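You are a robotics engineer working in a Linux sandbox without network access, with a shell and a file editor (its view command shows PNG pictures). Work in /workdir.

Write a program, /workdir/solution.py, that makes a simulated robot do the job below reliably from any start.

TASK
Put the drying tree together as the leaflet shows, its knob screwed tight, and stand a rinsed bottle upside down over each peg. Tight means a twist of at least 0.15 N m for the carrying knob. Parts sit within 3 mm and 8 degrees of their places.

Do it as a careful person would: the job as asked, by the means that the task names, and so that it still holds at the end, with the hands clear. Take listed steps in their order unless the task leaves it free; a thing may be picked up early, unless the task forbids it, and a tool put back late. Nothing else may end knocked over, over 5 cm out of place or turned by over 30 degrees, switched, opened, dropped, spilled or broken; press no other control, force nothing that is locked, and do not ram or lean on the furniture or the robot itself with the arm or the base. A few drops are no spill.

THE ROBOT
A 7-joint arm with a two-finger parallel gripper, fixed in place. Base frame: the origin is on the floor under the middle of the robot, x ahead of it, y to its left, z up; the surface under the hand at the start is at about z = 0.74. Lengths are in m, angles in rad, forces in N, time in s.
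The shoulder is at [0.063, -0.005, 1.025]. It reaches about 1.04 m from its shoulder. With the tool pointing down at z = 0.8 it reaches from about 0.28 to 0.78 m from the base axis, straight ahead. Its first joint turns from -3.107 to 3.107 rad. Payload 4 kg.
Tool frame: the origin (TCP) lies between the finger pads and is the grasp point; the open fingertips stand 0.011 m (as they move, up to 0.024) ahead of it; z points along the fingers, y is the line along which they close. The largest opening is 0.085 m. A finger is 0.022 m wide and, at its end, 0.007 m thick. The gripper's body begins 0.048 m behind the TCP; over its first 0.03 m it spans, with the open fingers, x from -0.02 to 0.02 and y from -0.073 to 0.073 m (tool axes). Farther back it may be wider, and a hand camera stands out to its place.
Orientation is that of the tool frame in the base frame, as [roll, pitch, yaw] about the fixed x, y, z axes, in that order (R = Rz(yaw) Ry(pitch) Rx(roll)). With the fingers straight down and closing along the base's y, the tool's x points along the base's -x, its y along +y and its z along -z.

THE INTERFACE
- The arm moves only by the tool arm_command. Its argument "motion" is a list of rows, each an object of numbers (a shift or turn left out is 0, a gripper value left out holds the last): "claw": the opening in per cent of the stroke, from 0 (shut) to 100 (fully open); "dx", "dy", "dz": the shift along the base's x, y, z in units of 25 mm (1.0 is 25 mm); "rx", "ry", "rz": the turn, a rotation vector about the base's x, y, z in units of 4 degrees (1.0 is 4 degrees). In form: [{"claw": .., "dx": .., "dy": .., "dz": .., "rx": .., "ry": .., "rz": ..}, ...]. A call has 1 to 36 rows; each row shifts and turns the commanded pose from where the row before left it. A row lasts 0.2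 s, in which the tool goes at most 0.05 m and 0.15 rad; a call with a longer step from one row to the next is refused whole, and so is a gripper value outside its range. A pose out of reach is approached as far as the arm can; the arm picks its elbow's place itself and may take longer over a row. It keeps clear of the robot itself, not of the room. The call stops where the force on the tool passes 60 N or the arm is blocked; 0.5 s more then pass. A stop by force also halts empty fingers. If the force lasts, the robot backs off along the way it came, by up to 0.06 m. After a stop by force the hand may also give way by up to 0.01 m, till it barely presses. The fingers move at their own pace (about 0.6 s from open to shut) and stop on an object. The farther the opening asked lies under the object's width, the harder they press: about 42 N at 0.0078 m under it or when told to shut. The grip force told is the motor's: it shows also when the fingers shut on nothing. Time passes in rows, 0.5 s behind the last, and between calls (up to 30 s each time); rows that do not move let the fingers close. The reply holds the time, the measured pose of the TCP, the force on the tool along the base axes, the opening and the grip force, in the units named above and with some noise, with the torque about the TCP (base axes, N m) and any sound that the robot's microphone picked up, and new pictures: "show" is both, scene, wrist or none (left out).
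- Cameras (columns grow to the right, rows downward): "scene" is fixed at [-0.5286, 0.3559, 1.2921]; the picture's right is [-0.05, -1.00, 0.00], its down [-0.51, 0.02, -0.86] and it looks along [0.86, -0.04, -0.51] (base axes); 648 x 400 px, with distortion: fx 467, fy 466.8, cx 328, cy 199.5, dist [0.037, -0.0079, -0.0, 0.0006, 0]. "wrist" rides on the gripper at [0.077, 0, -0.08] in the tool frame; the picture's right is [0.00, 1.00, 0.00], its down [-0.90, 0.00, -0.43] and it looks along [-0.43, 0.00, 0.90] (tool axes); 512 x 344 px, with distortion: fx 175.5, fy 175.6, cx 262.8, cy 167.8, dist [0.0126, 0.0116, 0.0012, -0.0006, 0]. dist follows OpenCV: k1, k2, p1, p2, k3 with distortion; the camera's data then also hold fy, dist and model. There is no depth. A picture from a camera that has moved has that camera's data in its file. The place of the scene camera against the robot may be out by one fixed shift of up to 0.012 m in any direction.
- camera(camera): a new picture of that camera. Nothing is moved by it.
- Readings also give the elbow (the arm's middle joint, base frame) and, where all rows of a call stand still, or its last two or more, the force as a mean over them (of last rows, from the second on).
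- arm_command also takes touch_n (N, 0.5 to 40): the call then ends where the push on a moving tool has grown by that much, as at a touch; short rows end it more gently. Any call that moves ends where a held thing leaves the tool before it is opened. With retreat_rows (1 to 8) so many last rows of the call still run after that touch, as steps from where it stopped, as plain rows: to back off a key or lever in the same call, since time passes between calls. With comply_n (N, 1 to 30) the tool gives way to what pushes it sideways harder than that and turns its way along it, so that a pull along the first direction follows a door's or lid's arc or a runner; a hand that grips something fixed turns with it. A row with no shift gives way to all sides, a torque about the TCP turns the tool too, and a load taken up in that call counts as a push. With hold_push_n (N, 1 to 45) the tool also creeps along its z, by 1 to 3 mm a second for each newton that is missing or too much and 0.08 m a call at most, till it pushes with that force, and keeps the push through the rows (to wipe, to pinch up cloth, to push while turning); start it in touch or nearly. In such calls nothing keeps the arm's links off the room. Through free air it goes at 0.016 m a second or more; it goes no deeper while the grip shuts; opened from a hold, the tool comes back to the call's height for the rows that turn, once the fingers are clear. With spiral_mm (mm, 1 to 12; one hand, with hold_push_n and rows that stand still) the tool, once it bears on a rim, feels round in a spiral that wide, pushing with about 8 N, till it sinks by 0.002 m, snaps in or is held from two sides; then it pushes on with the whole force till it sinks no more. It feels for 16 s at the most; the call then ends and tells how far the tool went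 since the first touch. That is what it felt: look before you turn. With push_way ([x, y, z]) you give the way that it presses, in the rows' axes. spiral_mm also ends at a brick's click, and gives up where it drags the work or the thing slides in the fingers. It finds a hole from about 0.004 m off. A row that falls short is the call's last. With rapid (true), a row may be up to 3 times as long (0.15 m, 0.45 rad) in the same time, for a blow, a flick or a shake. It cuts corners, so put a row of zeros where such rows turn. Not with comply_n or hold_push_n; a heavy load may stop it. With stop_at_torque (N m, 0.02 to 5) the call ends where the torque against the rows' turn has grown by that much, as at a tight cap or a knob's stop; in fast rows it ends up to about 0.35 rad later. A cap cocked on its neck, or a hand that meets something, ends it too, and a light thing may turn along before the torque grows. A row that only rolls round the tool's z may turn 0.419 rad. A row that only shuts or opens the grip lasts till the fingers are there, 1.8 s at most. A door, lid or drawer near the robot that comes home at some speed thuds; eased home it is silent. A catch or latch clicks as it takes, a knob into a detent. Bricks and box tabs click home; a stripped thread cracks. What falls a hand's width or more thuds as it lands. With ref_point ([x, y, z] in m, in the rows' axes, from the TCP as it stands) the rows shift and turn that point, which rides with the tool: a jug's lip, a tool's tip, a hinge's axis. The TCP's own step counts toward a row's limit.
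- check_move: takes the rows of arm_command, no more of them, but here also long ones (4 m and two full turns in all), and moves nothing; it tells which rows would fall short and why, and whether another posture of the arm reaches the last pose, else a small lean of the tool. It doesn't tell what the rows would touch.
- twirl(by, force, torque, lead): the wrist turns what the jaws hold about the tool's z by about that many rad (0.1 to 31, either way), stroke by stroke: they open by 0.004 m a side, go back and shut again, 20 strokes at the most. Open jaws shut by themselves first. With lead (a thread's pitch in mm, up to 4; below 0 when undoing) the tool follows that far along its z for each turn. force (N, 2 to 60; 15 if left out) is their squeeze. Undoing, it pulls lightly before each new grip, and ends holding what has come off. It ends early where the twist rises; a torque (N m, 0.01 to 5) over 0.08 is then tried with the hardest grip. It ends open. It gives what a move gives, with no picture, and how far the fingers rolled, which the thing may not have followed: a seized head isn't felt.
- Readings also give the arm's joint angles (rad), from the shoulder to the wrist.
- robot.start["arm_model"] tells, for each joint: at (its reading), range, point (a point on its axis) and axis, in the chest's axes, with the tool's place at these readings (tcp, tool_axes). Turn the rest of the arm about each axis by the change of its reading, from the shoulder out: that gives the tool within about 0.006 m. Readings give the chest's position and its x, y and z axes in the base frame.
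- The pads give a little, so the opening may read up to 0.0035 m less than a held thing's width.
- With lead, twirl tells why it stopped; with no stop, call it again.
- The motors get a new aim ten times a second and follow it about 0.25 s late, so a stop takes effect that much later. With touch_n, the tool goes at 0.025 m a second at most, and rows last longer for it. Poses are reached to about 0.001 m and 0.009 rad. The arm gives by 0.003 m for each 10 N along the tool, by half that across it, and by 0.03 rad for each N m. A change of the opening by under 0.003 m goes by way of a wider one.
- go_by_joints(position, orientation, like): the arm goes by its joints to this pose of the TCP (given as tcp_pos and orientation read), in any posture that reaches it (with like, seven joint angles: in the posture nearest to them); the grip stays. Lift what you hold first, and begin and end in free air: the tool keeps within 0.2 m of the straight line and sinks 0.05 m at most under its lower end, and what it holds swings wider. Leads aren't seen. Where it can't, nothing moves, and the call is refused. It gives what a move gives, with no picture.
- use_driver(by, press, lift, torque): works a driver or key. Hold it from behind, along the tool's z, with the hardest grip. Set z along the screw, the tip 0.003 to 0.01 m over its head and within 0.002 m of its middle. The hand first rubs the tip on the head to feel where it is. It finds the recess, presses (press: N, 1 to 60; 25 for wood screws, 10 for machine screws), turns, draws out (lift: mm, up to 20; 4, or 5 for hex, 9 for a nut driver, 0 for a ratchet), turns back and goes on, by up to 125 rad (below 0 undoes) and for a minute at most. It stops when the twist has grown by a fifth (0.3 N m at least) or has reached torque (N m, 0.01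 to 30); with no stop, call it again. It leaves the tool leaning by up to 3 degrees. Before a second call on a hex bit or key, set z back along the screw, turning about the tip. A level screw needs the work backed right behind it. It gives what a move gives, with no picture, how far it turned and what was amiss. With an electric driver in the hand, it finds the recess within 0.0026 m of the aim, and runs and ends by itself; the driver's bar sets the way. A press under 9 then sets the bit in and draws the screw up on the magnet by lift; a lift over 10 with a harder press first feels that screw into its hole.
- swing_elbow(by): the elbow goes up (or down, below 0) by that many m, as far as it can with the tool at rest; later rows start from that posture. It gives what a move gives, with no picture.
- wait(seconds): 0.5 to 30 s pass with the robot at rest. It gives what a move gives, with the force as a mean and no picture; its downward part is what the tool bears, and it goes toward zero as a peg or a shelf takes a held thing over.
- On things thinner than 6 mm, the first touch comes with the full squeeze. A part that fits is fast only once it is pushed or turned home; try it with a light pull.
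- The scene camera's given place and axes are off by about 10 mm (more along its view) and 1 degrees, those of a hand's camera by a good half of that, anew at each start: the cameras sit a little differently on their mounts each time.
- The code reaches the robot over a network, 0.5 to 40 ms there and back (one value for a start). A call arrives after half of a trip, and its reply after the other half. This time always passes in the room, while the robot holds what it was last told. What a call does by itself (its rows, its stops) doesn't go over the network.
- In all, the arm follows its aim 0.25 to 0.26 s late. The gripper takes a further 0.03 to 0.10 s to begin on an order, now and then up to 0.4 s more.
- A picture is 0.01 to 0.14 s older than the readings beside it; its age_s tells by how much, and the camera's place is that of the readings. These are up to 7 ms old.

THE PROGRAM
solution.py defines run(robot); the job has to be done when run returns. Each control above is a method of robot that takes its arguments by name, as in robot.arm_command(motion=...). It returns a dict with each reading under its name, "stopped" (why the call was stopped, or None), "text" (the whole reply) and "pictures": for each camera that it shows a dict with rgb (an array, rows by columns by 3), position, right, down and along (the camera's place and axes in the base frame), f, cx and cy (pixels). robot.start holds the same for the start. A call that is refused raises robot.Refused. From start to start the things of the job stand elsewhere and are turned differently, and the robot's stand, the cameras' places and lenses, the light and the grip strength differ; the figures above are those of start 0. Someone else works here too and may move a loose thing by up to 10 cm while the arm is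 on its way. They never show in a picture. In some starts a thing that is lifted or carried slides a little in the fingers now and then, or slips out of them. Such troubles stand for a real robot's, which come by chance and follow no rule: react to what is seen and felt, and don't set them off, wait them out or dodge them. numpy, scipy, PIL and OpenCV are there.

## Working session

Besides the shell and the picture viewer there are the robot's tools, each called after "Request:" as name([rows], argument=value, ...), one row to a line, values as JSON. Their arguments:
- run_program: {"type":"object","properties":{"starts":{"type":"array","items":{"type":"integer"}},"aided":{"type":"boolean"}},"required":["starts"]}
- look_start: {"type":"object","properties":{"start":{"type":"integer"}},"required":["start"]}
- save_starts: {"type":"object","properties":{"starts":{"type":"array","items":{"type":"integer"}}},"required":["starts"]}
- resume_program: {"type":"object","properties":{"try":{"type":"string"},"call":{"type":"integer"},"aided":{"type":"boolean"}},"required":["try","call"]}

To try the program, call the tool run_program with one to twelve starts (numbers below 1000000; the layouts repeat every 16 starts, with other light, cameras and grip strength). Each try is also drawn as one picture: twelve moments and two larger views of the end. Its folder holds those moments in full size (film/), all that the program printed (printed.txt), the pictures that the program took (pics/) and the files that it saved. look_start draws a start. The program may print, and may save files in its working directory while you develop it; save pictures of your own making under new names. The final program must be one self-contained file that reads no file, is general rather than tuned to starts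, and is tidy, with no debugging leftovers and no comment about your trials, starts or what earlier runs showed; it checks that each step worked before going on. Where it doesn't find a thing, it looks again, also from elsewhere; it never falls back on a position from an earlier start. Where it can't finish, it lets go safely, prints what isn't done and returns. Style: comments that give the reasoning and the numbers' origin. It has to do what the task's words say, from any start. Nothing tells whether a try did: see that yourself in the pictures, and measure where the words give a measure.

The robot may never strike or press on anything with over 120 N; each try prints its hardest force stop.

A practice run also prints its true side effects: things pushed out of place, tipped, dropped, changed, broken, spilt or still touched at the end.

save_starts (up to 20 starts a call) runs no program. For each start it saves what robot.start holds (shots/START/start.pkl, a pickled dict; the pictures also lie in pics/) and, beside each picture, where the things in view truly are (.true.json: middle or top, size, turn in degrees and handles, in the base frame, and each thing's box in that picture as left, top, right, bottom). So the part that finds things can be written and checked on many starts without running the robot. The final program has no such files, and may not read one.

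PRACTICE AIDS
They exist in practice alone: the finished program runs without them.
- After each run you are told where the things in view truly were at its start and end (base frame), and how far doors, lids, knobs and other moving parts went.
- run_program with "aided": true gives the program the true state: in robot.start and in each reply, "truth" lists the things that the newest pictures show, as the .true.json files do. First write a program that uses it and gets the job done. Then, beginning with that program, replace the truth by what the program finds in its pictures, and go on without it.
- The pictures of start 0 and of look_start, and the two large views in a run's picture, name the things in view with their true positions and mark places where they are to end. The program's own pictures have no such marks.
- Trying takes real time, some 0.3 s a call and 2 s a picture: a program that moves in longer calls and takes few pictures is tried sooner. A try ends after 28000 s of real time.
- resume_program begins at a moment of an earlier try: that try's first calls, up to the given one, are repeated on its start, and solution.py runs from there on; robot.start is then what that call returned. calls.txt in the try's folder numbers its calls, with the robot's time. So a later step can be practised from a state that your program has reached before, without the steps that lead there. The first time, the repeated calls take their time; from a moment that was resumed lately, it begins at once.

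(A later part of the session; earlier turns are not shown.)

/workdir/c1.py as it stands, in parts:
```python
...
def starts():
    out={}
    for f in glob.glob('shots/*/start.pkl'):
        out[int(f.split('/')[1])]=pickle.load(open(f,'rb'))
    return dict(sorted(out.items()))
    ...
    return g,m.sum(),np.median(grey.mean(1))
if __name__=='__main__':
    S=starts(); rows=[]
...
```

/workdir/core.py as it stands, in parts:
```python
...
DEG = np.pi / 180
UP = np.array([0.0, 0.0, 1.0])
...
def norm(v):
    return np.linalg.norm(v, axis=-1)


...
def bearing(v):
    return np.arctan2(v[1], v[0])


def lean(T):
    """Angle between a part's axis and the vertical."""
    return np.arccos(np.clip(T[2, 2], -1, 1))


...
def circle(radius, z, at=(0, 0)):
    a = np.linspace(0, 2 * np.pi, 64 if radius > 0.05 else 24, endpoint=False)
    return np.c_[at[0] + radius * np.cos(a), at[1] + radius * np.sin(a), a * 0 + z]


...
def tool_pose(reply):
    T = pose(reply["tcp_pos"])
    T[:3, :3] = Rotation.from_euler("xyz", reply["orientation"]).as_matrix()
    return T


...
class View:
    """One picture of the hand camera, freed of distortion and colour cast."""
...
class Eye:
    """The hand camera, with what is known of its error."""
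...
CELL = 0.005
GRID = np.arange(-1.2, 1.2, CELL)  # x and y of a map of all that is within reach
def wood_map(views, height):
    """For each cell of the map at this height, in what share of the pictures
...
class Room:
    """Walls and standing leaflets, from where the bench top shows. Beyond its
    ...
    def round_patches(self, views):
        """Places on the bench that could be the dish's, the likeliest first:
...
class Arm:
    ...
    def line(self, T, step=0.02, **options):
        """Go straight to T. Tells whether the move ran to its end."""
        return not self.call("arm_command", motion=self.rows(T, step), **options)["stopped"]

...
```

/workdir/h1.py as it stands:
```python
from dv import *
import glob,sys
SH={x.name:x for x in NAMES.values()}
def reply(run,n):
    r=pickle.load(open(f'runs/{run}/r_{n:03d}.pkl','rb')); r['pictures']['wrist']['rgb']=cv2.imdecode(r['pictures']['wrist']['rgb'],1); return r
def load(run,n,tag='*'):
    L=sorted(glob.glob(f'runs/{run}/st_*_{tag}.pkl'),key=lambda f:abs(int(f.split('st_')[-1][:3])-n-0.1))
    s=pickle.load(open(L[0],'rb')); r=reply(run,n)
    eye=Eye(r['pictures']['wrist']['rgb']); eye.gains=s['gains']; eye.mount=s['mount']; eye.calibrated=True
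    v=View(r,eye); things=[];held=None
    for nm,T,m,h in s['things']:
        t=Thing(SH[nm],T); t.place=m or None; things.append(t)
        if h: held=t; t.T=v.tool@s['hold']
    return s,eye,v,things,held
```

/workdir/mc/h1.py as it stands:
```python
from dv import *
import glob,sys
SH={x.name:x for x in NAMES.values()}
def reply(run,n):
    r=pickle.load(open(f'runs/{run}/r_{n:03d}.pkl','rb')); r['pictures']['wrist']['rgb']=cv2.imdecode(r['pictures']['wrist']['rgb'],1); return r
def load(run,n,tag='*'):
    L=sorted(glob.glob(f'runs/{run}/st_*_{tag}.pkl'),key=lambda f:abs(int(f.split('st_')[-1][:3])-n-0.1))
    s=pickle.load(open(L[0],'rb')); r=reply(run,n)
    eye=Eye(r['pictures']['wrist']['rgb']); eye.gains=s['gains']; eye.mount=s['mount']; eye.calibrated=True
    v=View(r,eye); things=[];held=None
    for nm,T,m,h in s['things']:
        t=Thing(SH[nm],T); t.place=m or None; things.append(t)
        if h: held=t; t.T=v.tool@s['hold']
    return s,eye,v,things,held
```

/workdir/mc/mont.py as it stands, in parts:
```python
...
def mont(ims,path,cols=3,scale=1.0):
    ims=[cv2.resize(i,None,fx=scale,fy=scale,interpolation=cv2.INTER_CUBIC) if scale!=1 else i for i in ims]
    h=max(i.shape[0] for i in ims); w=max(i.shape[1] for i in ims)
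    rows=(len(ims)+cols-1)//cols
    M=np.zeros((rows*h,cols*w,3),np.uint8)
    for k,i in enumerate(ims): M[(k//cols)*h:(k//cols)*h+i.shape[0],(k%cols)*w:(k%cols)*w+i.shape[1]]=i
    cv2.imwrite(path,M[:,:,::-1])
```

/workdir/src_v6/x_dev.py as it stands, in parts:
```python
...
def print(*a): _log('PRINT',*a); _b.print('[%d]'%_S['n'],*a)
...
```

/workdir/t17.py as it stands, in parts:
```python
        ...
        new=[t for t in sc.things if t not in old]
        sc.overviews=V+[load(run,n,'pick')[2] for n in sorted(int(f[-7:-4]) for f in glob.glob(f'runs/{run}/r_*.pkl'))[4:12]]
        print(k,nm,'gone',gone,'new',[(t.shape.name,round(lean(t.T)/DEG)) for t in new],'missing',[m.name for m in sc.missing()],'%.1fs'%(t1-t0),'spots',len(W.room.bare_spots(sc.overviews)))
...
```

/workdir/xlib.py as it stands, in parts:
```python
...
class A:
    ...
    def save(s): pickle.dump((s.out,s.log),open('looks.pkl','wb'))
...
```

Request:
run_program(starts=[8071,4035,500083,500148,500151,500098,500008,500050,500093,500159,500062,500140], aided=true)

```text
start 8071: the program ran to its end; ended at 907 s after 375 calls; force stops 0; side effects: none; picture: runs/028_start8071/film.png
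truly, at the start (base frame, m): drip dish middle [0.453, 0.361, 0.821], turned -45.0 degrees; large peg star middle [0.283, 0.715, 0.771], turned -144.0 degrees; spacer sleeve middle [0.726, -0.032, 0.775], turned -101.0 degrees; small peg star middle [0.477, 0.59, 0.771], turned 22.0 degrees; rinsed bottle middle [0.109, 0.611, 0.764], turned -46.0 degrees; rinsed bottle middle [0.151, 0.568, 0.764], turned -46.0 degrees; rinsed bottle middle [0.192, 0.524, 0.764], turned -46.0 degrees; rinsed bottle middle [0.234, 0.481, 0.764], turned -46.0 degrees; rinsed bottle middle [0.522, 0.187, 0.764], turned -47.0 degrees; rinsed bottle middle [0.563, 0.143, 0.764], turned -47.0 degrees; rinsed bottle middle [0.603, 0.099, 0.764], turned -47.0 degrees; rinsed bottle middle [0.644, 0.055, 0.764], turned -47.0 degrees; carrying knob middle [0.7, 0.189, 0.774], turned -1.0 degrees; bottle tray middle [0.172, 0.546, 0.747], turned -46.0 degrees
truly, at the end (base frame, m): drip dish middle [0.452, 0.361, 0.821], turned -45.0 degrees; large peg star middle [0.452, 0.36, 0.793], turned -135.0 degrees; spacer sleeve middle [0.452, 0.361, 0.827], turned -48.0 degrees; small peg star middle [0.452, 0.361, 0.893], turned 46.0 degrees; rinsed bottle middle [0.537, 0.361, 0.825], turned 26.0 degrees; rinsed bottle middle [0.366, 0.359, 0.825], turned -111.0 degrees; rinsed bottle middle [0.482, 0.393, 0.925], turned -47.0 degrees; rinsed bottle middle [0.484, 0.332, 0.925], turned -1.0 degrees; rinsed bottle middle [0.42, 0.392, 0.925], turned -106.0 degrees; rinsed bottle middle [0.421, 0.329, 0.925], turned 12.0 degrees; rinsed bottle middle [0.452, 0.273, 0.825], turned -8.0 degrees; rinsed bottle middle [0.45, 0.448, 0.825], turned -142.0 degrees; carrying knob middle [0.452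, 0.361, 0.921], turned 18.0 degrees; bottle tray middle [0.174, 0.544, 0.747], turned -47.0 degrees
real 972s, sim 907s, 375 calls
[375] The tree and its bottles are up.

start 4035: the program ran to its end; ended at 908 s after 372 calls; force stops 0; side effects: none; picture: runs/028_start4035/film.png
truly, at the start (base frame, m): drip dish middle [0.302, 0.338, 0.821], turned -44.0 degrees; large peg star middle [0.225, 0.753, 0.771], turned 129.0 degrees; spacer sleeve middle [0.475, 0.295, 0.775], turned -66.0 degrees; small peg star middle [0.377, 0.608, 0.771], turned -82.0 degrees; rinsed bottle middle [0.042, 0.59, 0.764], turned -46.0 degrees; rinsed bottle middle [0.084, 0.547, 0.764], turned -46.0 degrees; rinsed bottle middle [0.125, 0.503, 0.764], turned -46.0 degrees; rinsed bottle middle [0.167, 0.46, 0.764], turned -46.0 degrees; rinsed bottle middle [0.434, 0.193, 0.764], turned -47.0 degrees; rinsed bottle middle [0.474, 0.149, 0.764], turned -47.0 degrees; rinsed bottle middle [0.515, 0.105, 0.764], turned -47.0 degrees; rinsed bottle middle [0.556, 0.061, 0.764], turned -47.0 degrees; carrying knob middle [0.425, 0.48, 0.774], turned -155.0 degrees; bottle tray middle [0.495, 0.127, 0.747], turned -47.0 degrees; drying tree leaflet middle [0.659, 0.308, 0.873], turned -45.0 degrees
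truly, at the end (base frame, m): drip dish middle [0.314, 0.31, 0.821], turned -44.0 degrees; large peg star middle [0.314, 0.31, 0.793], turned 45.0 degrees; spacer sleeve middle [0.314, 0.311, 0.827], turned -45.0 degrees; small peg star middle [0.314, 0.311, 0.893], turned -134.0 degrees; rinsed bottle middle [0.312, 0.398, 0.825], turned -113.0 degrees; rinsed bottle middle [0.315, 0.224, 0.825], turned 22.0 degrees; rinsed bottle middle [0.4, 0.311, 0.825], turned 30.0 degrees; rinsed bottle middle [0.345, 0.342, 0.925], turned 60.0 degrees; rinsed bottle middle [0.346, 0.28, 0.925], turned 7.0 degrees; rinsed bottle middle [0.283, 0.342, 0.925], turned -145.0 degrees; rinsed bottle middle [0.283, 0.278, 0.925], turned -1.0 degrees; rinsed bottle middle [0.228, 0.31, 0.825], turned -128.0 degrees; carrying knob middle [0.314, 0.31, 0.921], turned 143.0 degrees; bottle tray middle [0.496, 0.126, 0.747], turned -47.0 degrees; drying tree leaflet middle [0.659, 0.308, 0.873], turned -45.0 degrees
real 996s, sim 908s, 372 calls
[372] The tree and its bottles are up.

start 500083: the program ran to its end; ended at 959 s after 389 calls; force stops 0; side effects: none; picture: runs/028_start500083/film.png
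truly, at the start (base frame, m): drip dish middle [0.302, 0.338, 0.821], turned -44.0 degrees; large peg star middle [0.225, 0.753, 0.771], turned 129.0 degrees; spacer sleeve middle [0.475, 0.295, 0.775], turned -66.0 degrees; small peg star middle [0.377, 0.608, 0.771], turned -82.0 degrees; rinsed bottle middle [0.042, 0.59, 0.764], turned -46.0 degrees; rinsed bottle middle [0.084, 0.547, 0.764], turned -46.0 degrees; rinsed bottle middle [0.125, 0.503, 0.764], turned -46.0 degrees; rinsed bottle middle [0.167, 0.46, 0.764], turned -46.0 degrees; rinsed bottle middle [0.434, 0.193, 0.764], turned -47.0 degrees; rinsed bottle middle [0.474, 0.149, 0.764], turned -47.0 degrees; rinsed bottle middle [0.515, 0.105, 0.764], turned -47.0 degrees; rinsed bottle middle [0.556, 0.061, 0.764], turned -47.0 degrees; carrying knob middle [0.425, 0.48, 0.774], turned -155.0 degrees; bottle tray middle [0.104, 0.525, 0.747], turned -46.0 degrees; strainer cup middle [-0.184, 0.742, 0.771], turned -45.0 degrees; tap spigot middle [-0.138, 0.788, 0.774], turned -45.0 degrees
truly, at the end (base frame, m): drip dish middle [0.302, 0.338, 0.821], turned -44.0 degrees; large peg star middle [0.302, 0.338, 0.793], turned 44.0 degrees; spacer sleeve middle [0.302, 0.338, 0.827], turned -45.0 degrees; small peg star middle [0.302, 0.338, 0.893], turned -135.0 degrees; rinsed bottle middle [0.304, 0.424, 0.825], turned -103.0 degrees; rinsed bottle middle [0.302, 0.254, 0.825], turned 31.0 degrees; rinsed bottle middle [0.39, 0.337, 0.825], turned 30.0 degrees; rinsed bottle middle [0.334, 0.37, 0.925], turned 68.0 degrees; rinsed bottle middle [0.331, 0.308, 0.925], turned 5.0 degrees; rinsed bottle middle [0.271, 0.368, 0.925], turned -142.0 degrees; rinsed bottle middle [0.271,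 0.307, 0.925], turned 0.0 degrees; rinsed bottle middle [0.217, 0.339, 0.825], turned -131.0 degrees; carrying knob middle [0.302, 0.338, 0.921], turned 150.0 degrees; bottle tray middle [0.104, 0.525, 0.747], turned -46.0 degrees
[35] Trouble: the large peg star is no longer where it was
real 1030s, sim 959s, 389 calls
[389] The tree and its bottles are up.

start 500148: the program ran to its end; ended at 890 s after 373 calls; force stops 0; side effects: none; picture: runs/028_start500148/film.png
truly, at the start (base frame, m): drip dish middle [0.4, 0.373, 0.821], turned -45.0 degrees; large peg star middle [0.289, 0.784, 0.771], turned -26.0 degrees; spacer sleeve middle [0.54, 0.507, 0.775], turned 125.0 degrees; small peg star middle [0.485, 0.629, 0.771], turned -2.0 degrees; rinsed bottle middle [0.114, 0.638, 0.764], turned -55.0 degrees; rinsed bottle middle [0.148, 0.589, 0.764], turned -55.0 degrees; rinsed bottle middle [0.183, 0.539, 0.764], turned -55.0 degrees; rinsed bottle middle [0.217, 0.49, 0.764], turned -55.0 degrees; rinsed bottle middle [0.528, 0.254, 0.764], turned -49.0 degrees; rinsed bottle middle [0.567, 0.208, 0.764], turned -49.0 degrees; rinsed bottle middle [0.607, 0.163, 0.764], turned -49.0 degrees; rinsed bottle middle [0.646, 0.117, 0.764], turned -49.0 degrees; carrying knob middle [0.744, 0.1, 0.774], turned -139.0 degrees; bottle tray middle [0.165, 0.564, 0.747], turned -55.0 degrees
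truly, at the end (base frame, m): drip dish middle [0.4, 0.373, 0.821], turned -45.0 degrees; large peg star middle [0.401, 0.373, 0.793], turned -134.0 degrees; spacer sleeve middle [0.4, 0.373, 0.827], turned 137.0 degrees; small peg star middle [0.4, 0.374, 0.893], turned -44.0 degrees; rinsed bottle middle [0.399, 0.459, 0.825], turned -128.0 degrees; rinsed bottle middle [0.487, 0.376, 0.825], turned 32.0 degrees; rinsed bottle middle [0.431, 0.405, 0.925], turned -60.0 degrees; rinsed bottle middle [0.431, 0.342, 0.925], turned 1.0 degrees; rinsed bottle middle [0.369, 0.406, 0.925], turned -110.0 degrees; rinsed bottle middle [0.369, 0.343, 0.925], turned -1.0 degrees; rinsed bottle middle [0.314, 0.371, 0.825], turned -119.0 degrees; rinsed bottle middle [0.401, 0.288, 0.825], turned 24.0 degrees; carrying knob middle [0.4, 0.373, 0.921], turned 164.0 degrees; bottle tray middle [0.165, 0.564, 0.747], turned -55.0 degrees
real 963s, sim 890s, 373 calls
[373] The tree and its bottles are up.

start 500151: the program ran to its end; ended at 990 s after 409 calls; force stops 0; side effects: none; picture: runs/028_start500151/film.png
truly, at the start (base frame, m): drip dish middle [0.453, 0.361, 0.821], turned -45.0 degrees; large peg star middle [0.283, 0.715, 0.771], turned -144.0 degrees; spacer sleeve middle [0.726, -0.032, 0.775], turned -101.0 degrees; small peg star middle [0.477, 0.59, 0.771], turned 22.0 degrees; rinsed bottle middle [0.109, 0.611, 0.764], turned -46.0 degrees; rinsed bottle middle [0.151, 0.568, 0.764], turned -46.0 degrees; rinsed bottle middle [0.192, 0.524, 0.764], turned -46.0 degrees; rinsed bottle middle [0.234, 0.481, 0.764], turned -46.0 degrees; rinsed bottle middle [0.522, 0.187, 0.764], turned -47.0 degrees; rinsed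 bottle middle [0.563, 0.143, 0.764], turned -47.0 degrees; rinsed bottle middle [0.603, 0.099, 0.764], turned -47.0 degrees; rinsed bottle middle [0.644, 0.055, 0.764], turned -47.0 degrees; carrying knob middle [0.7, 0.189, 0.774], turned -1.0 degrees; bottle tray middle [0.172, 0.546, 0.747], turned -46.0 degrees
truly, at the end (base frame, m): drip dish middle [0.453, 0.36, 0.821], turned -45.0 degrees; large peg star middle [0.453, 0.36, 0.793], turned -132.0 degrees; spacer sleeve middle [0.453, 0.361, 0.827], turned -44.0 degrees; small peg star middle [0.453, 0.36, 0.893], turned 47.0 degrees; rinsed bottle middle [0.538, 0.366, 0.825], turned 35.0 degrees; rinsed bottle middle [0.449, 0.446, 0.825], turned -113.0 degrees; rinsed bottle middle [0.483, 0.391, 0.925], turned -46.0 degrees; rinsed bottle middle [0.485, 0.33, 0.925], turned 7.0 degrees; rinsed bottle middle [0.419, 0.391, 0.925], turned -96.0 degrees; rinsed bottle middle [0.423, 0.328, 0.925], turned 15.0 degrees; rinsed bottle middle [0.459, 0.275, 0.825], turned -6.0 degrees; rinsed bottle middle [0.366, 0.354, 0.825], turned -93.0 degrees; carrying knob middle [0.453, 0.36, 0.921], turned 13.0 degrees; bottle tray middle [0.171, 0.546, 0.747], turned -47.0 degrees
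real 1057s, sim 990s, 409 calls
[409] The tree and its bottles are up.

start 500098: the program ran to its end; ended at 858 s after 371 calls; force stops 0; side effects: none; picture: runs/028_start500098/film.png
truly, at the start (base frame, m): drip dish middle [0.402, 0.081, 0.821], turned 174.0 degrees; large peg star middle [0.577, 0.461, 0.771], turned 156.0 degrees; spacer sleeve middle [0.581, 0.059, 0.775], turned -7.0 degrees; small peg star middle [0.619, 0.241, 0.771], turned 162.0 degrees; rinsed bottle middle [0.371, 0.469, 0.764], turned -87.0 degrees; rinsed bottle middle [0.375, 0.409, 0.764], turned -87.0 degrees; rinsed bottle middle [0.377, 0.349, 0.764], turned -87.0 degrees; rinsed bottle middle [0.38, 0.289, 0.764], turned -87.0 degrees; rinsed bottle middle [0.376, -0.157, 0.764], turned -72.0 degrees; rinsed bottle middle [0.394, -0.214, 0.764], turned -72.0 degrees; rinsed bottle middle [0.413, -0.271, 0.764], turned -72.0 degrees; rinsed bottle middle [0.431, -0.328, 0.764], turned -72.0 degrees; carrying knob middle [0.678, 0.12, 0.774], turned 165.0 degrees; bottle tray middle [0.376, 0.379, 0.747], turned -87.0 degrees
truly, at the end (base frame, m): drip dish middle [0.401, 0.081, 0.821], turned 174.0 degrees; large peg star middle [0.401, 0.081, 0.793], turned 177.0 degrees; spacer sleeve middle [0.401, 0.081, 0.827], turned -2.0 degrees; small peg star middle [0.402, 0.081, 0.893], turned 176.0 degrees; rinsed bottle middle [0.465, 0.139, 0.825], turned -169.0 degrees; rinsed bottle middle [0.337, 0.025, 0.825], turned 3.0 degrees; rinsed bottle middle [0.344, 0.146, 0.825], turned -147.0 degrees; rinsed bottle middle [0.357, 0.085, 0.925], turned -154.0 degrees; rinsed bottle middle [0.398, 0.038, 0.925], turned -13.0 degrees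; rinsed bottle middle [0.404, 0.126, 0.925], turned -164.0 degrees; rinsed bottle middle [0.446, 0.079, 0.925], turned 24.0 degrees; rinsed bottle middle [0.458, 0.017, 0.825], turned -13.0 degrees; carrying knob middle [0.401, 0.081, 0.921], turned 108.0 degrees; bottle tray middle [0.376, 0.378, 0.747], turned -87.0 degrees
real 948s, sim 858s, 371 calls
[371] The tree and its bottles are up.

start 500008: the program crashed; ended at 27 s after 17 calls; force stops 0; side effects: none; picture: runs/028_start500008/film.png
truly, at the start (base frame, m): drip dish middle [0.317, 0.395, 0.821], turned -44.0 degrees; large peg star middle [0.189, 0.76, 0.771], turned -44.0 degrees; spacer sleeve middle [0.489, 0.332, 0.775], turned 81.0 degrees; small peg star middle [0.335, 0.661, 0.771], turned -19.0 degrees; rinsed bottle middle [0.041, 0.633, 0.764], turned -49.0 degrees; rinsed bottle middle [0.08, 0.587, 0.764], turned -49.0 degrees; rinsed bottle middle [0.119, 0.542, 0.764], turned -49.0 degrees; rinsed bottle middle [0.158, 0.496, 0.764], turned -49.0 degrees; rinsed bottle middle [0.408, 0.235, 0.764], turned -45.0 degrees; rinsed bottle middle [0.451, 0.192, 0.764], turned -45.0 degrees; rinsed bottle middle [0.493, 0.15, 0.764], turned -45.0 degrees; rinsed bottle middle [0.536, 0.108, 0.764], turned -45.0 degrees; carrying knob middle [0.4, 0.526, 0.774], turned 133.0 degrees; bottle tray middle [0.099, 0.565, 0.747], turned -49.0 degrees
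truly, at the end (base frame, m): drip dish middle [0.317, 0.395, 0.821], turned -44.0 degrees; large peg star middle [0.189, 0.76, 0.771], turned -44.0 degrees; spacer sleeve middle [0.489, 0.332, 0.775], turned 81.0 degrees; small peg star middle [0.335, 0.661, 0.771], turned -19.0 degrees; rinsed bottle middle [0.041, 0.633, 0.764], turned -49.0 degrees; rinsed bottle middle [0.08, 0.587, 0.764], turned -49.0 degrees; rinsed bottle middle [0.119, 0.542, 0.764], turned -49.0 degrees; rinsed bottle middle [0.158, 0.496, 0.764], turned -49.0 degrees; rinsed bottle middle [0.408, 0.235, 0.764], turned -45.0 degrees; rinsed bottle middle [0.451, 0.192, 0.764], turned -45.0 degrees; rinsed bottle middle [0.493, 0.15, 0.764], turned -45.0 degrees; rinsed bottle middle [0.536, 0.108, 0.764], turned -45.0 degrees; carrying knob middle [0.4, 0.526, 0.774], turned 133.0 degrees; bottle tray middle [0.099, 0.565, 0.747], turned -49.0 degrees; tap spigot middle [-0.103, 0.824, 0.774], turned -45.0 degrees; vent cap middle [-0.058, 0.868, 0.758], turned -45.0 degrees
Traceback (most recent call last):
  File "solution.py", line 2009, in run
    job.work()
    ~~~~~~~~^^
  File "solution.py", line 1978, in work
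    if not self.persist(self.survey):
           ~~~~~~~~~~~~^^^^^^^^^^^^^
  File "solution.py", line 1854, in persist
    step(*arguments)
    ~~~~^^^^^^^^^^^^
  File "solution.py", line 2049, in g
    try: return f(self,*a,**k)
                ~^^^^^^^^^^^^^
  File "solution.py", line 1417, in survey
    views = self.find_dish(wide)
  File "solution.py", line 2049, in g
    try: return f(self,*a,**k)
                ~^^^^^^^^^^^^^
  File "solution.py", line 1255, in find_dish
    places = [at for at in room.round_patches(views) if not known or norm(at - near) < 0.15]
                           ~~~~~~~~~~~~~~~~~~^^^^^^^
  File "solution.py", line 739, in round_patches
    score = (ring_mean(balance, 0.122, 0.15) - ring_mean(balance, 0.07, 0.108)) / 2
             ~~~~~~~~~^^^^^^^^^^^^^^^^^^^^^^
  File "solution.py", line 735, in ring_mean
    return cv2.filter2D(np.float32(image), -1, ring / ring.sum())
           ~~~~~~~~~~~~^^^^^^^^^^^^^^^^^^^^^^^^^^^^^^^^^^^^^^^^^^
cv2.error: OpenCV(4.12.0) :-1: error: (-5:Bad argument) in function 'filter2D'
> Overload resolution failed:
>  - src is not a numpy array, neither a scalar
>  - Expected Ptr<cv::UMat> for argument 'src'

start 500050: the program ran to its end; ended at 861 s after 368 calls; force stops 0; side effects: none; picture: runs/028_start500050/film.png
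truly, at the start (base frame, m): drip dish middle [0.402, 0.081, 0.821], turned 174.0 degrees; large peg star middle [0.577, 0.461, 0.771], turned 156.0 degrees; spacer sleeve middle [0.581, 0.059, 0.775], turned -7.0 degrees; small peg star middle [0.619, 0.241, 0.771], turned 162.0 degrees; rinsed bottle middle [0.371, 0.469, 0.764], turned -87.0 degrees; rinsed bottle middle [0.375, 0.409, 0.764], turned -87.0 degrees; rinsed bottle middle [0.377, 0.349, 0.764], turned -87.0 degrees; rinsed bottle middle [0.38, 0.289, 0.764], turned -87.0 degrees; rinsed bottle middle [0.376, -0.157, 0.764], turned -72.0 degrees; rinsed bottle middle [0.394, -0.214, 0.764], turned -72.0 degrees; rinsed bottle middle [0.413, -0.271, 0.764], turned -72.0 degrees; rinsed bottle middle [0.431, -0.328, 0.764], turned -72.0 degrees; carrying knob middle [0.678, 0.12, 0.774], turned 165.0 degrees; drying tree leaflet middle [0.641, -0.205, 0.873], turned -90.0 degrees; bottle tray middle [0.404, -0.243, 0.747], turned -72.0 degrees; bottle tray middle [0.376, 0.379, 0.747], turned -87.0 degrees
truly, at the end (base frame, m): drip dish middle [0.402, 0.081, 0.821], turned 174.0 degrees; large peg star middle [0.402, 0.082, 0.793], turned 175.0 degrees; spacer sleeve middle [0.401, 0.082, 0.827], turned -5.0 degrees; small peg star middle [0.402, 0.082, 0.893], turned 174.0 degrees; rinsed bottle middle [0.468, 0.135, 0.825], turned -174.0 degrees; rinsed bottle middle [0.337, 0.027, 0.825], turned -6.0 degrees; rinsed bottle middle [0.347, 0.147, 0.825], turned -147.0 degrees; rinsed bottle middle [0.359, 0.086, 0.925], turned -150.0 degrees; rinsed bottle middle [0.397, 0.039, 0.925], turned -7.0 degrees; rinsed bottle middle [0.406, 0.125, 0.925], turned -166.0 degrees; rinsed bottle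 middle [0.445, 0.079, 0.925], turned 14.0 degrees; rinsed bottle middle [0.459, 0.016, 0.825], turned -13.0 degrees; carrying knob middle [0.402, 0.081, 0.921], turned 109.0 degrees; drying tree leaflet middle [0.641, -0.205, 0.873], turned -90.0 degrees
real 929s, sim 861s, 368 calls
[368] The tree and its bottles are up.

start 500093: the program ran to its end; ended at 893 s after 369 calls; force stops 0; side effects: none; picture: runs/028_start500093/film.png
truly, at the start (base frame, m): drip dish middle [0.398, -0.033, 0.821], turned -90.0 degrees; large peg star middle [0.583, 0.294, 0.771], turned -46.0 degrees; spacer sleeve middle [0.504, -0.185, 0.775], turned -172.0 degrees; small peg star middle [0.611, 0.038, 0.771], turned 13.0 degrees; rinsed bottle middle [0.347, 0.383, 0.764], turned -90.0 degrees; rinsed bottle middle [0.348, 0.323, 0.764], turned -90.0 degrees; rinsed bottle middle [0.348, 0.263, 0.764], turned -90.0 degrees; rinsed bottle middle [0.349, 0.203, 0.764], turned -90.0 degrees; rinsed bottle middle [0.368, -0.21, 0.764], turned -90.0 degrees; rinsed bottle middle [0.368, -0.27, 0.764], turned -90.0 degrees; rinsed bottle middle [0.368, -0.33, 0.764], turned -90.0 degrees; rinsed bottle middle [0.368, -0.39, 0.764], turned -90.0 degrees; carrying knob middle [0.488, -0.36, 0.774], turned 62.0 degrees; drying tree leaflet middle [0.632, -0.282, 0.873], turned -90.0 degrees; bottle tray middle [0.368, -0.3, 0.747], turned -90.0 degrees
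truly, at the end (base frame, m): drip dish middle [0.398, -0.034, 0.821], turned -90.0 degrees; large peg star middle [0.399, -0.034, 0.793], turned -91.0 degrees; spacer sleeve middle [0.399, -0.034, 0.827], turned -179.0 degrees; small peg star middle [0.399, -0.033, 0.893], turned 0.0 degrees; rinsed bottle middle [0.338, 0.028, 0.825], turned -175.0 degrees; rinsed bottle middle [0.338, -0.093, 0.825], turned -8.0 degrees; rinsed bottle middle [0.355, -0.032, 0.925], turned -17.0 degrees; rinsed bottle middle [0.399, 0.011, 0.925], turned -151.0 degrees; rinsed bottle middle [0.398, -0.078, 0.925], turned -30.0 degrees; rinsed bottle middle [0.442, -0.034, 0.925], turned 154.0 degrees; rinsed bottle middle [0.461, 0.026, 0.825], turned 176.0 degrees; rinsed bottle middle [0.459, -0.094, 0.825], turned -16.0 degrees; carrying knob middle [0.398, -0.034, 0.921], turned 99.0 degrees; drying tree leaflet middle [0.632, -0.282, 0.873], turned -90.0 degrees; bottle tray middle [0.368, -0.301, 0.747], turned -90.0 degrees
real 964s, sim 892s, 369 calls
[369] The tree and its bottles are up.

start 500159: the program ran to its end; ended at 921 s after 379 calls; force stops 0; side effects: none; picture: runs/028_start500159/film.png
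truly, at the start (base frame, m): drip dish middle [0.403, -0.131, 0.821], turned -86.0 degrees; large peg star middle [0.624, 0.261, 0.771], turned -76.0 degrees; spacer sleeve middle [0.488, -0.352, 0.775], turned 72.0 degrees; small peg star middle [0.625, 0.065, 0.771], turned -180.0 degrees; rinsed bottle middle [0.422, 0.249, 0.764], turned -88.0 degrees; rinsed bottle middle [0.424, 0.189, 0.764], turned -88.0 degrees; rinsed bottle middle [0.426, 0.129, 0.764], turned -88.0 degrees; rinsed bottle middle [0.428, 0.069, 0.764], turned -88.0 degrees; rinsed bottle middle [0.368, -0.31, 0.764], turned -90.0 degrees; rinsed bottle middle [0.368, -0.37, 0.764], turned -90.0 degrees; rinsed bottle middle [0.368, -0.43, 0.764], turned -90.0 degrees; rinsed bottle middle [0.368, -0.49, 0.764], turned -90.0 degrees; carrying knob middle [0.323, -0.593, 0.774], turned 170.0 degrees; drying tree leaflet middle [0.641, -0.405, 0.873], turned -90.0 degrees; bottle tray middle [0.368, -0.4, 0.747], turned -90.0 degrees; bottle tray middle [0.425, 0.159, 0.747], turned -88.0 degrees
truly, at the end (base frame, m): drip dish middle [0.403, -0.131, 0.821], turned -86.0 degrees; large peg star middle [0.403, -0.131, 0.793], turned -86.0 degrees; spacer sleeve middle [0.403, -0.132, 0.827], turned 93.0 degrees; small peg star middle [0.403, -0.132, 0.893], turned -177.0 degrees; rinsed bottle middle [0.347, -0.198, 0.825], turned -33.0 degrees; rinsed bottle middle [0.361, -0.135, 0.925], turned -25.0 degrees; rinsed bottle middle [0.406, -0.177, 0.925], turned -19.0 degrees; rinsed bottle middle [0.4, -0.086, 0.925], turned -161.0 degrees; rinsed bottle middle [0.446, -0.129, 0.925], turned 152.0 degrees; rinsed bottle middle [0.46, -0.067, 0.825], turned 164.0 degrees; rinsed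 bottle middle [0.338, -0.076, 0.825], turned 168.0 degrees; rinsed bottle middle [0.468, -0.189, 0.825], turned -12.0 degrees; carrying knob middle [0.403, -0.131, 0.921], turned 134.0 degrees; drying tree leaflet middle [0.641, -0.405, 0.873], turned -90.0 degrees; bottle tray middle [0.368, -0.4, 0.747], turned -90.0 degrees
real 1003s, sim 921s, 379 calls
[379] The tree and its bottles are up.

start 500062: the program ran to its end; ended at 1116 s after 473 calls; force stops 0; side effects: none; picture: runs/028_start500062/film.png
truly, at the start (base frame, m): drip dish middle [0.344, 0.436, 0.821], turned -42.0 degrees; large peg star middle [0.213, 0.833, 0.771], turned 85.0 degrees; spacer sleeve middle [0.642, 0.255, 0.775], turned 78.0 degrees; small peg star middle [0.457, 0.69, 0.771], turned 176.0 degrees; rinsed bottle middle [0.018, 0.72, 0.764], turned -52.0 degrees; rinsed bottle middle [0.055, 0.673, 0.764], turned -52.0 degrees; rinsed bottle middle [0.092, 0.626, 0.764], turned -52.0 degrees; rinsed bottle middle [0.129, 0.579, 0.764], turned -52.0 degrees; rinsed bottle middle [0.473, 0.267, 0.764], turned -50.0 degrees; rinsed bottle middle [0.511, 0.221, 0.764], turned -50.0 degrees; rinsed bottle middle [0.55, 0.175, 0.764], turned -50.0 degrees; rinsed bottle middle [0.588, 0.13, 0.764], turned -50.0 degrees; carrying knob middle [0.579, 0.335, 0.774], turned 26.0 degrees; bottle tray middle [0.073, 0.65, 0.747], turned -52.0 degrees
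truly, at the end (base frame, m): drip dish middle [0.344, 0.436, 0.821], turned -43.0 degrees; large peg star middle [0.345, 0.436, 0.793], turned 137.0 degrees; spacer sleeve middle [0.344, 0.436, 0.827], turned 134.0 degrees; small peg star middle [0.344, 0.437, 0.893], turned 137.0 degrees; rinsed bottle middle [0.349, 0.349, 0.825], turned -6.0 degrees; rinsed bottle middle [0.342, 0.523, 0.825], turned -120.0 degrees; rinsed bottle middle [0.431, 0.44, 0.825], turned 45.0 degrees; rinsed bottle middle [0.259, 0.433, 0.825], turned -117.0 degrees; rinsed bottle middle [0.377, 0.406, 0.925], turned 15.0 degrees; rinsed bottle middle [0.312, 0.467, 0.925], turned -121.0 degrees; rinsed bottle middle [0.374, 0.469, 0.925], turned -43.0 degrees; rinsed bottle middle [0.314, 0.404, 0.925], turned 18.0 degrees; carrying knob middle [0.344, 0.436, 0.921], turned 39.0 degrees; bottle tray middle [0.073, 0.649, 0.747], turned -52.0 degrees
real 1142s, sim 1116s, 473 calls
[473] The tree and its bottles are up.

start 500140: the program ran to its end; ended at 894 s after 368 calls; force stops 0; side effects: none; picture: runs/028_start500140/film.png
truly, at the start (base frame, m): drip dish middle [0.382, 0.29, 0.821], turned -45.0 degrees; large peg star middle [0.257, 0.674, 0.771], turned -51.0 degrees; spacer sleeve middle [0.594, 0.15, 0.775], turned 141.0 degrees; small peg star middle [0.406, 0.576, 0.771], turned 126.0 degrees; rinsed bottle middle [0.097, 0.526, 0.764], turned -54.0 degrees; rinsed bottle middle [0.132, 0.478, 0.764], turned -54.0 degrees; rinsed bottle middle [0.168, 0.429, 0.764], turned -54.0 degrees; rinsed bottle middle [0.203, 0.381, 0.764], turned -54.0 degrees; rinsed bottle middle [0.476, 0.114, 0.764], turned -49.0 degrees; rinsed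 bottle middle [0.515, 0.069, 0.764], turned -49.0 degrees; rinsed bottle middle [0.555, 0.024, 0.764], turned -49.0 degrees; rinsed bottle middle [0.594, -0.022, 0.764], turned -49.0 degrees; carrying knob middle [0.356, 0.11, 0.774], turned 151.0 degrees; bottle tray middle [0.15, 0.454, 0.747], turned -54.0 degrees
truly, at the end (base frame, m): drip dish middle [0.382, 0.29, 0.821], turned -45.0 degrees; large peg star middle [0.382, 0.29, 0.793], turned -42.0 degrees; spacer sleeve middle [0.382, 0.29, 0.827], turned 136.0 degrees; small peg star middle [0.382, 0.29, 0.893], turned 137.0 degrees; rinsed bottle middle [0.296, 0.285, 0.825], turned -134.0 degrees; rinsed bottle middle [0.385, 0.204, 0.825], turned 44.0 degrees; rinsed bottle middle [0.351, 0.258, 0.925], turned 34.0 degrees; rinsed bottle middle [0.349, 0.319, 0.925], turned -109.0 degrees; rinsed bottle middle [0.414, 0.26, 0.925], turned 10.0 degrees; rinsed bottle middle [0.411, 0.323, 0.925], turned -19.0 degrees; rinsed bottle middle [0.375, 0.376, 0.825], turned -140.0 degrees; carrying knob middle [0.382, 0.29, 0.921], turned 145.0 degrees; bottle tray middle [0.149, 0.455, 0.747], turned -53.0 degrees
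real 974s, sim 894s, 368 calls
[368] The tree and its bottles are up.
```

```bash
cd /workdir; cut -c1-220 runs/028_start500008/log.txt; ls runs/028_start500008/*.pkl; cat > c3.py <<'E'
from h1 import *
def early(run,k=4):
    L=sorted(glob.glob(f'runs/{run}/r_*.pkl'))[:k]
    R=[reply(run,int(f[-7:-4])) for f in L]
    eye=Eye(R[0]['pictures']['wrist']['rgb']); return R,eye,[View(r,eye) for r in R]
def roomim(V,room,extra=()):
    w,seen=wood_map(V,0)
    im=np.uint8(np.dstack([w*200+seen*40,w*140+seen*40,w*60+seen*40]))
    px=lambda p:(int((p[0]+1.2)/CELL),int((p[1]+1.2)/CELL))
    for n,o in room.planes[1:]:
        t=np.cross(n,UP); cv2.line(im,px(n*o-2*t),px(n*o+2*t),(0,255,0),1)
    for a,b,r in room.rods: cv2.line(im,px(a),px(b),(255,0,255),1)
    for p in extra: cv2.circle(im,px(p),4,(0,255,255),1)
    cv2.circle(im,px((0,0)),5,(255,255,255),1)
    return cv2.resize(im[::-1][:400,120:].copy(),None,fx=1.4,fy=1.4)
if __name__=='__main__':
    R,eye,V=early(sys.argv[1]); room=Room(V); P=room.round_patches(V)
    print(eye.gains,room.back,room.front,room.planes,room.ends,P)
    mont([np.uint8(np.clip(v.rgb,0,255)) for v in V]+[roomim(V,room,P)],'v/a1.png',3)
E
python3 c3.py 028_start500008
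```

```text
  1 1s arm_c claw100   d [0.  0.  0.1] z306.8 F [0.39, -0.1, 0.16] w85.3 
  2 2s arm_c  pic  d [ 0.   0.  -0.1] z306.7 F [-0.24, 0.05, -0.31] w85.3 
  3 3s arm_c    d [-1.  -0.9 42.9] res [-1.  -0.9 -0.4  0.1  0.  -0. ] z349.6 F [0.0, -0.8, 1.3] w85.3 
  4 REFUSED go_by_joints go_by_joints was refused: it found no way there; nothing moved [1.56, 0.32, -0.39, 1.36, 0.12, 1.48, 1.2] -> [1.83, 0.29, 0.0, 1.37, 0.0, 1.48, 1.59]
  5 REFUSED go_by_joints go_by_joints was refused: it found no way there; nothing moved [1.56, 0.32, -0.39, 1.36, 0.12, 1.48, 1.2] -> [2.25, 0.31, 0.6, 1.39, -0.17, 1.5, 1.76]
  6 4s go_by    d [-0.1  0.1  0.7] q [1.41, 0.35, -0.62, 1.36, 0.2, 1.5, 1.4] z350.3 F [-0.4, -0.1, 0.1] w85.3 
  7 5s arm_c  pic  d [ 0.  -0.1  0. ] z350.3 F [-0.24, -0.09, 0.02] w85.3 
  8 REFUSED go_by_joints go_by_joints was refused: it found no way there; nothing moved [1.41, 0.35, -0.61, 1.36, 0.2, 1.5, 1.4] -> [1.82, 0.05, 0.0, 1.73, -0.01, 1.02, 0.02]
  9 REFUSED go_by_joints go_by_joints was refused: it found no way there; nothing moved [1.41, 0.35, -0.61, 1.36, 0.2, 1.5, 1.4] -> [2.39, 0.04, 0.6, 1.75, -0.04, 1.02, 0.06]
  10 REFUSED go_by_joints go_by_joints was refused: it found no way there; nothing moved [1.41, 0.35, -0.61, 1.36, 0.2, 1.5, 1.4] -> [1.26, 0.07, -0.6, 1.71, 0.05, 1.02, -0.03]
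  11 REFUSED go_by_joints go_by_joints was refused: it found no way there; nothing moved [1.41, 0.35, -0.61, 1.36, 0.2, 1.5, 1.4] -> [1.83, 0.29, 0.0, 1.37, 0.0, 1.48, -1.56]
  12 REFUSED go_by_joints go_by_joints was refused: it found no way there; nothing moved [1.41, 0.35, -0.61, 1.36, 0.2, 1.5, 1.4] -> [2.25, 0.31, 0.6, 1.39, -0.17, 1.5, -1.39]
  13 15s go_by    d [-0.3  0.  -0.3] q [1.44, 0.34, -0.57, 1.36, 0.18, 1.49, -1.73] z350.0 F [0.2, 0.5, 0.1] w85.3 
  14 16s arm_c  pic  d [0.1 0.  0. ] z350.0 F [-0.06, -0.28, 0.2] w85.3 
  15 22s go_by    d [ 83.1  83.  -48.8] q [1.56, 0.53, -0.03, 1.17, -0.08, 1.52, -0.4] z301.2 F [0.1, 0.4, 0.5] w85.3 
  16 26s go_by    d [ 94.3  72.9 -21.5] q [1.68, 0.7, 0.52, 0.97, -0.33, 1.54, 0.93] z279.7 F [-0.4, -1.3, -0.6] w85.3 
  17 27s arm_c  pic  d [0.  0.  0.1] z279.8 F [-0.17, 0.37, -0.14] w85.3 
DISH drip d [ 8. -5.  0.] lean 0.0/0 yaw 44.0
SURVEY missing ['large peg star', 'small peg star', 'bottle', 'carrying knob', 'spacer sleeve'] [0. 0. 0. 0. 0. 0.]
runs/028_start500008/r_002.pkl
runs/028_start500008/r_007.pkl
runs/028_start500008/r_014.pkl
runs/028_start500008/r_017.pkl
[1.01 1.02 0.97] [0.7  0.71 0.  ] 0.3555516605807893 [(array([-0., -0., -1.]), -0.74), (array([0.7 , 0.71, 0.  ]), np.float64(0.852084094514141)), (array([ 0.71, -0.7 ,  0.  ]), np.float64(0.35211631087624595)), (array([-0.71,  0.7 , -0.  ]), np.float64(1.2647788338396129))] (np.float64(-1.1647788338396128), np.float64(0.35211631087624595)) [array([0.33, 0.39, 0.74]), array([0.07, 0.97, 0.74]), array([0.64, 0.42, 0.74]), array([0.13, 0.58, 0.74])]
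```

View /workdir/v/a1.png

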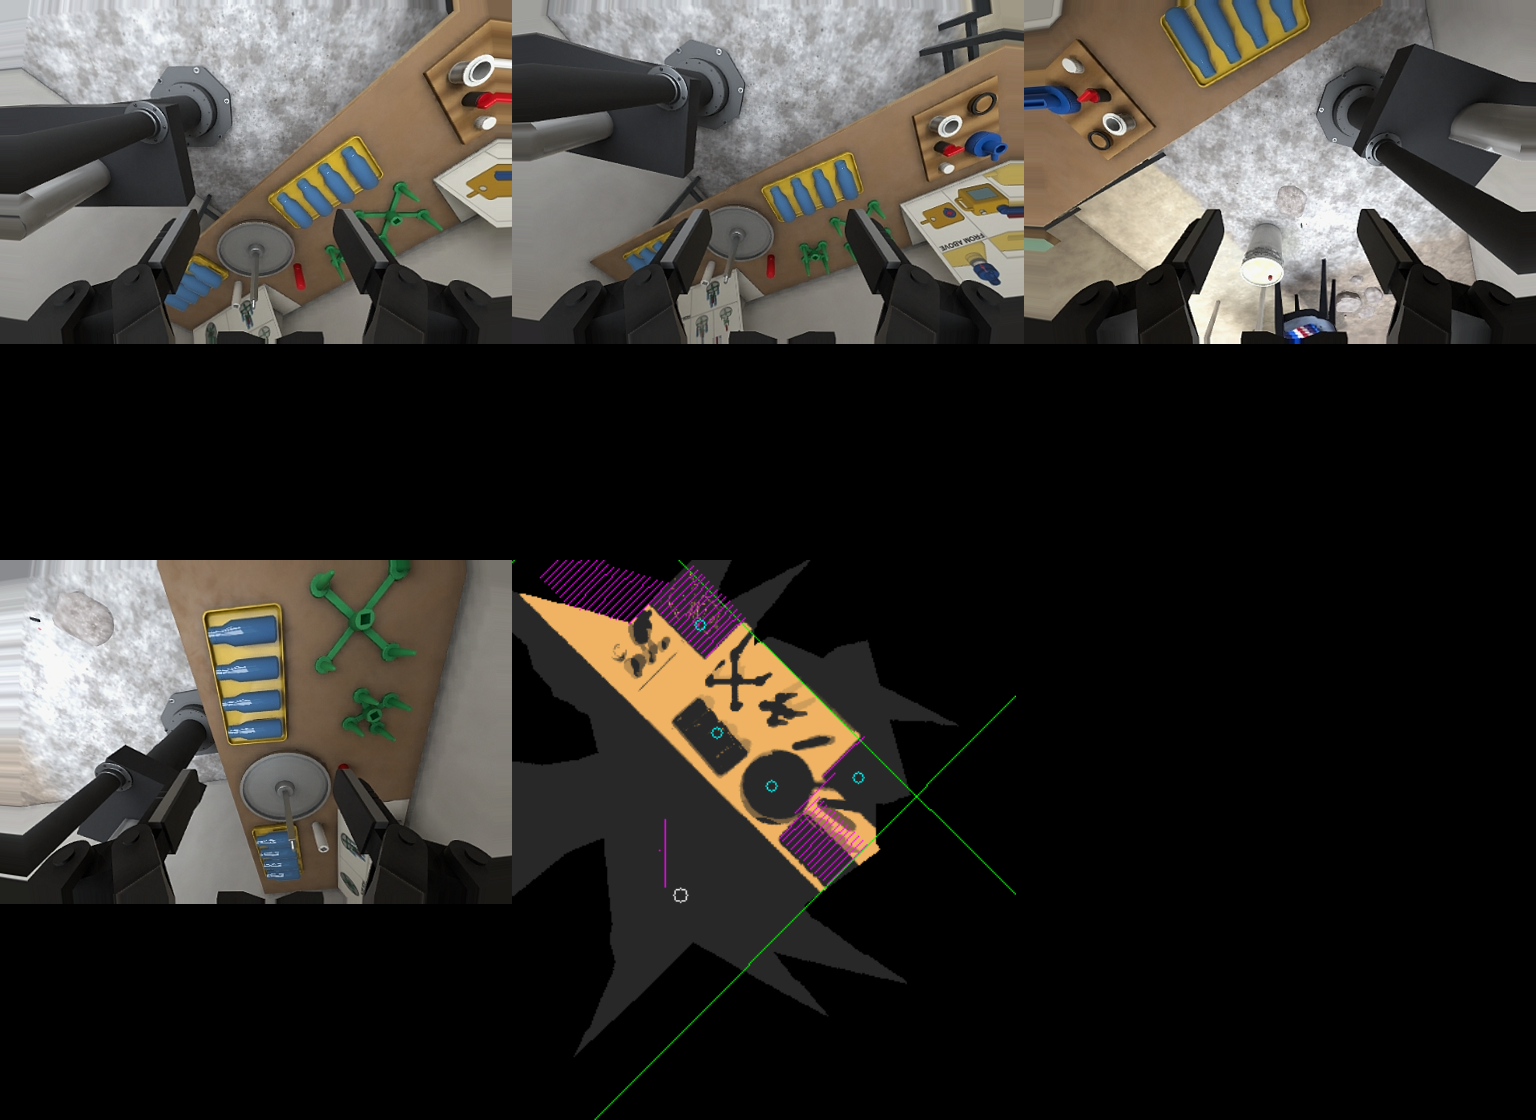

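```bash
cd /workdir; cat > c4.py <<'E'
from c1 import *
S=starts()
rooms={}
for d in sorted(glob.glob('runs/01[3-6]_start*')):
    n=int(d.split('start')[-1])
    L=sorted(glob.glob(d+'/st_*_pick.pkl'))
    if L: rooms[n%16]=pickle.load(open(L[0],'rb'))['room']
for d in sorted(glob.glob('runs/028_start*')):
    n=int(d.split('start')[-1]); L=sorted(glob.glob(d+'/st_*_pick.pkl'))
    if L: rooms.setdefault(n%16,pickle.load(open(L[0],'rb'))['room'])
pickle.dump(rooms,open('rooms.pkl','wb'))
if __name__=='__main__':
  print(sorted(rooms))
  for l in sorted(rooms):
    r=rooms[l]; print(l,'back %.0f front %.3f wall %.3f ends %.2f %.2f'%(bearing(r['back'])/DEG,r['front'],r['planes'][1][1],*r['ends']))
  rows=[];bad=[]
  for n,s in S.items():
    if n%16 not in rooms: continue
    r=rooms[n%16]; T=tool_pose(s); p=T[:3,3]
    eye=Eye(s['pictures']['wrist']['rgb']); v=View(s,eye); w,seen=wood_map([v],0)
    X,Y=np.meshgrid(GRID,GRID); dep=X*r['back'][0]+Y*r['back'][1]; al=X*r['right'][0]+Y*r['right'][1]
    out=(dep<r['front']-0.04)|(dep>r['planes'][1][1]+0.04)|(al>r['ends'][1]+0.04)
    a_out=(w[out]>0.3).sum()*CELL**2; a_in=(w[~out]>0.3).sum()*CELL**2
    rows.append((n,*p,bearing(p)/DEG,norm(p[:2]),p@r['back']-r['front'],r['ends'][1]-p@r['right'],bearing(-T[:3,0])/DEG,lean(T)/DEG,*s['joint angles'],a_in,a_out))
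  R=np.array(rows); np.save('startposes.npy',R)
  np.set_printoptions(precision=3,suppress=True,linewidth=200)
  for k,name in enumerate('n x y z bearing r depth fromend yaw lean q1 q2 q3 q4 q5 q6 q7 a_in a_out'.split()):
    if k: print(name,np.percentile(R[:,k],[0,1,5,25,50,75,95,99,100]))
  for k,name,sg in ((4,'bearing',-1),(4,'bearing',1),(6,'depth',1),(6,'depth',-1),(7,'fromend',1),(7,'fromend',-1),(3,'z',1),(17,'a_in',1),(18,'a_out',-1)):
    o=np.argsort(sg*R[:,k])[:8]; print(name,sg,[(int(R[i,0]),int(R[i,0])%16,round(float(R[i,k]),3)) for i in o])
E
python3 c4.py
```

```text
[0, 1, 2, 3, 4, 5, 6, 7, 8, 9, 10, 11, 12, 13, 14, 15]
0 back 45 front 0.310 wall 0.789 ends -0.97 0.49
1 back 45 front 0.360 wall 0.839 ends -0.81 0.64
2 back -0 front 0.257 wall 0.735 ends -1.02 0.44
3 back 45 front 0.309 wall 0.789 ends -1.09 0.49
4 back 46 front 0.398 wall 0.890 ends -1.17 0.56
5 back -0 front 0.259 wall 0.735 ends -1.17 0.54
6 back 45 front 0.409 wall 0.886 ends -1.01 0.44
7 back 45 front 0.410 wall 0.888 ends -1.12 0.59
8 back 45 front 0.359 wall 0.838 ends -1.05 0.49
9 back 45 front 0.309 wall 0.789 ends -0.88 0.59
10 back 45 front 0.311 wall 0.789 ends -0.96 0.49
11 back 45 front 0.409 wall 0.888 ends -0.88 0.59
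12 back 45 front 0.309 wall 0.789 ends -0.91 0.59
13 back 0 front 0.256 wall 0.735 ends -1.10 0.54
14 back 45 front 0.409 wall 0.888 ends -0.99 0.44
15 back -0 front 0.260 wall 0.740 ends -0.86 0.64
x [-0.067 -0.04   0.035  0.21   0.356  0.459  0.518  0.542  0.544]
y [-0.424 -0.42  -0.308  0.085  0.277  0.384  0.453  0.466  0.484]
z [0.982 0.982 0.988 1.011 1.038 1.065 1.087 1.091 1.091]
bearing [-67.238 -57.154 -35.413   9.987  36.596  60.627  85.52   95.08   98.918]
r [0.376 0.376 0.408 0.458 0.46  0.501 0.543 0.547 0.571]
depth [-0.148 -0.107 -0.079  0.006  0.082  0.142  0.236  0.279  0.288]
fromend [0.118 0.167 0.216 0.327 0.562 0.709 0.836 0.864 0.876]
yaw [-0.091 -0.091 -0.034 -0.034  0.023  0.034  0.034  0.091  0.091]
lean [179.854 179.854 179.88  179.966 179.966 179.977 179.977 179.977 179.977]
q1 [-1.3   -1.087 -0.711 -0.116  0.744  1.292  1.668  2.268  2.274]
q2 [-0.773 -0.765  0.109  0.281  0.336  0.445  0.593  0.798  0.824]
q3 [-1.705 -1.407 -1.123 -0.432 -0.037  0.002  1.367  1.535  1.583]
q4 [1.155 1.218 1.318 1.411 1.496 1.595 1.679 1.734 1.742]
q5 [-0.778 -0.633 -0.188  0.002  0.017  0.221  0.669  0.777  0.817]
q6 [1.141 1.153 1.19  1.288 1.359 1.433 1.575 1.663 1.698]
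q7 [-2.864 -2.71  -2.354  1.681  2.147  2.45   2.573  2.681  2.705]
a_in [0.068 0.073 0.09  0.125 0.151 0.173 0.216 0.24  0.254]
a_out [0.    0.    0.    0.    0.    0.    0.    0.    0.001]
bearing -1 [(500024, 8, 98.918), (500008, 8, 96.851), (500115, 3, 94.489), (500072, 8, 94.33), (500131, 3, 93.292), (500138, 10, 92.431), (500102, 6, 90.685), (500083, 3, 88.225)]
bearing 1 [(500111, 15, -67.238), (500143, 15, -63.32), (500095, 15, -55.098), (500015, 15, -54.119), (15, 15, -53.322), (500047, 15, -50.553), (500061, 13, -46.656), (500029, 13, -36.674)]
depth 1 [(500102, 6, -0.148), (500072, 8, -0.115), (500024, 8, -0.104), (500086, 6, -0.103), (500008, 8, -0.099), (500055, 7, -0.091), (500111, 15, -0.081), (500014, 14, -0.081)]
depth -1 [(500013, 13, 0.288), (500050, 2, 0.285), (500079, 15, 0.277), (500002, 2, 0.266), (500159, 15, 0.256), (500063, 15, 0.249), (500149, 5, 0.241), (500153, 9, 0.239)]
fromend 1 [(500080, 0, 0.118), (500022, 6, 0.156), (500010, 10, 0.171), (500006, 6, 0.192), (500113, 1, 0.197), (500066, 2, 0.203), (500061, 13, 0.206), (500084, 4, 0.211)]
fromend -1 [(7, 7, 0.876), (5, 5, 0.869), (500119, 7, 0.862), (500005, 5, 0.86), (500060, 12, 0.85), (500021, 5, 0.846), (500024, 8, 0.842), (500115, 3, 0.841)]
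z 1 [(500046, 14, 0.982), (500076, 12, 0.982), (500110, 14, 0.982), (500098, 2, 0.984), (500015, 15, 0.985), (500062, 14, 0.986), (500012, 12, 0.986), (500065, 1, 0.986)]
a_in 1 [(500080, 0, 0.068), (500010, 10, 0.071), (500022, 6, 0.074), (500015, 15, 0.08), (500039, 7, 0.082), (500084, 4, 0.087), (500113, 1, 0.089), (500128, 0, 0.09)]
a_out -1 [(5, 5, 0.001), (500019, 3, 0.0), (500118, 6, 0.0), (500156, 12, 0.0), (500093, 13, 0.0), (500065, 1, 0.0), (500010, 10, 0.0), (500069, 5, 0.0)]
```

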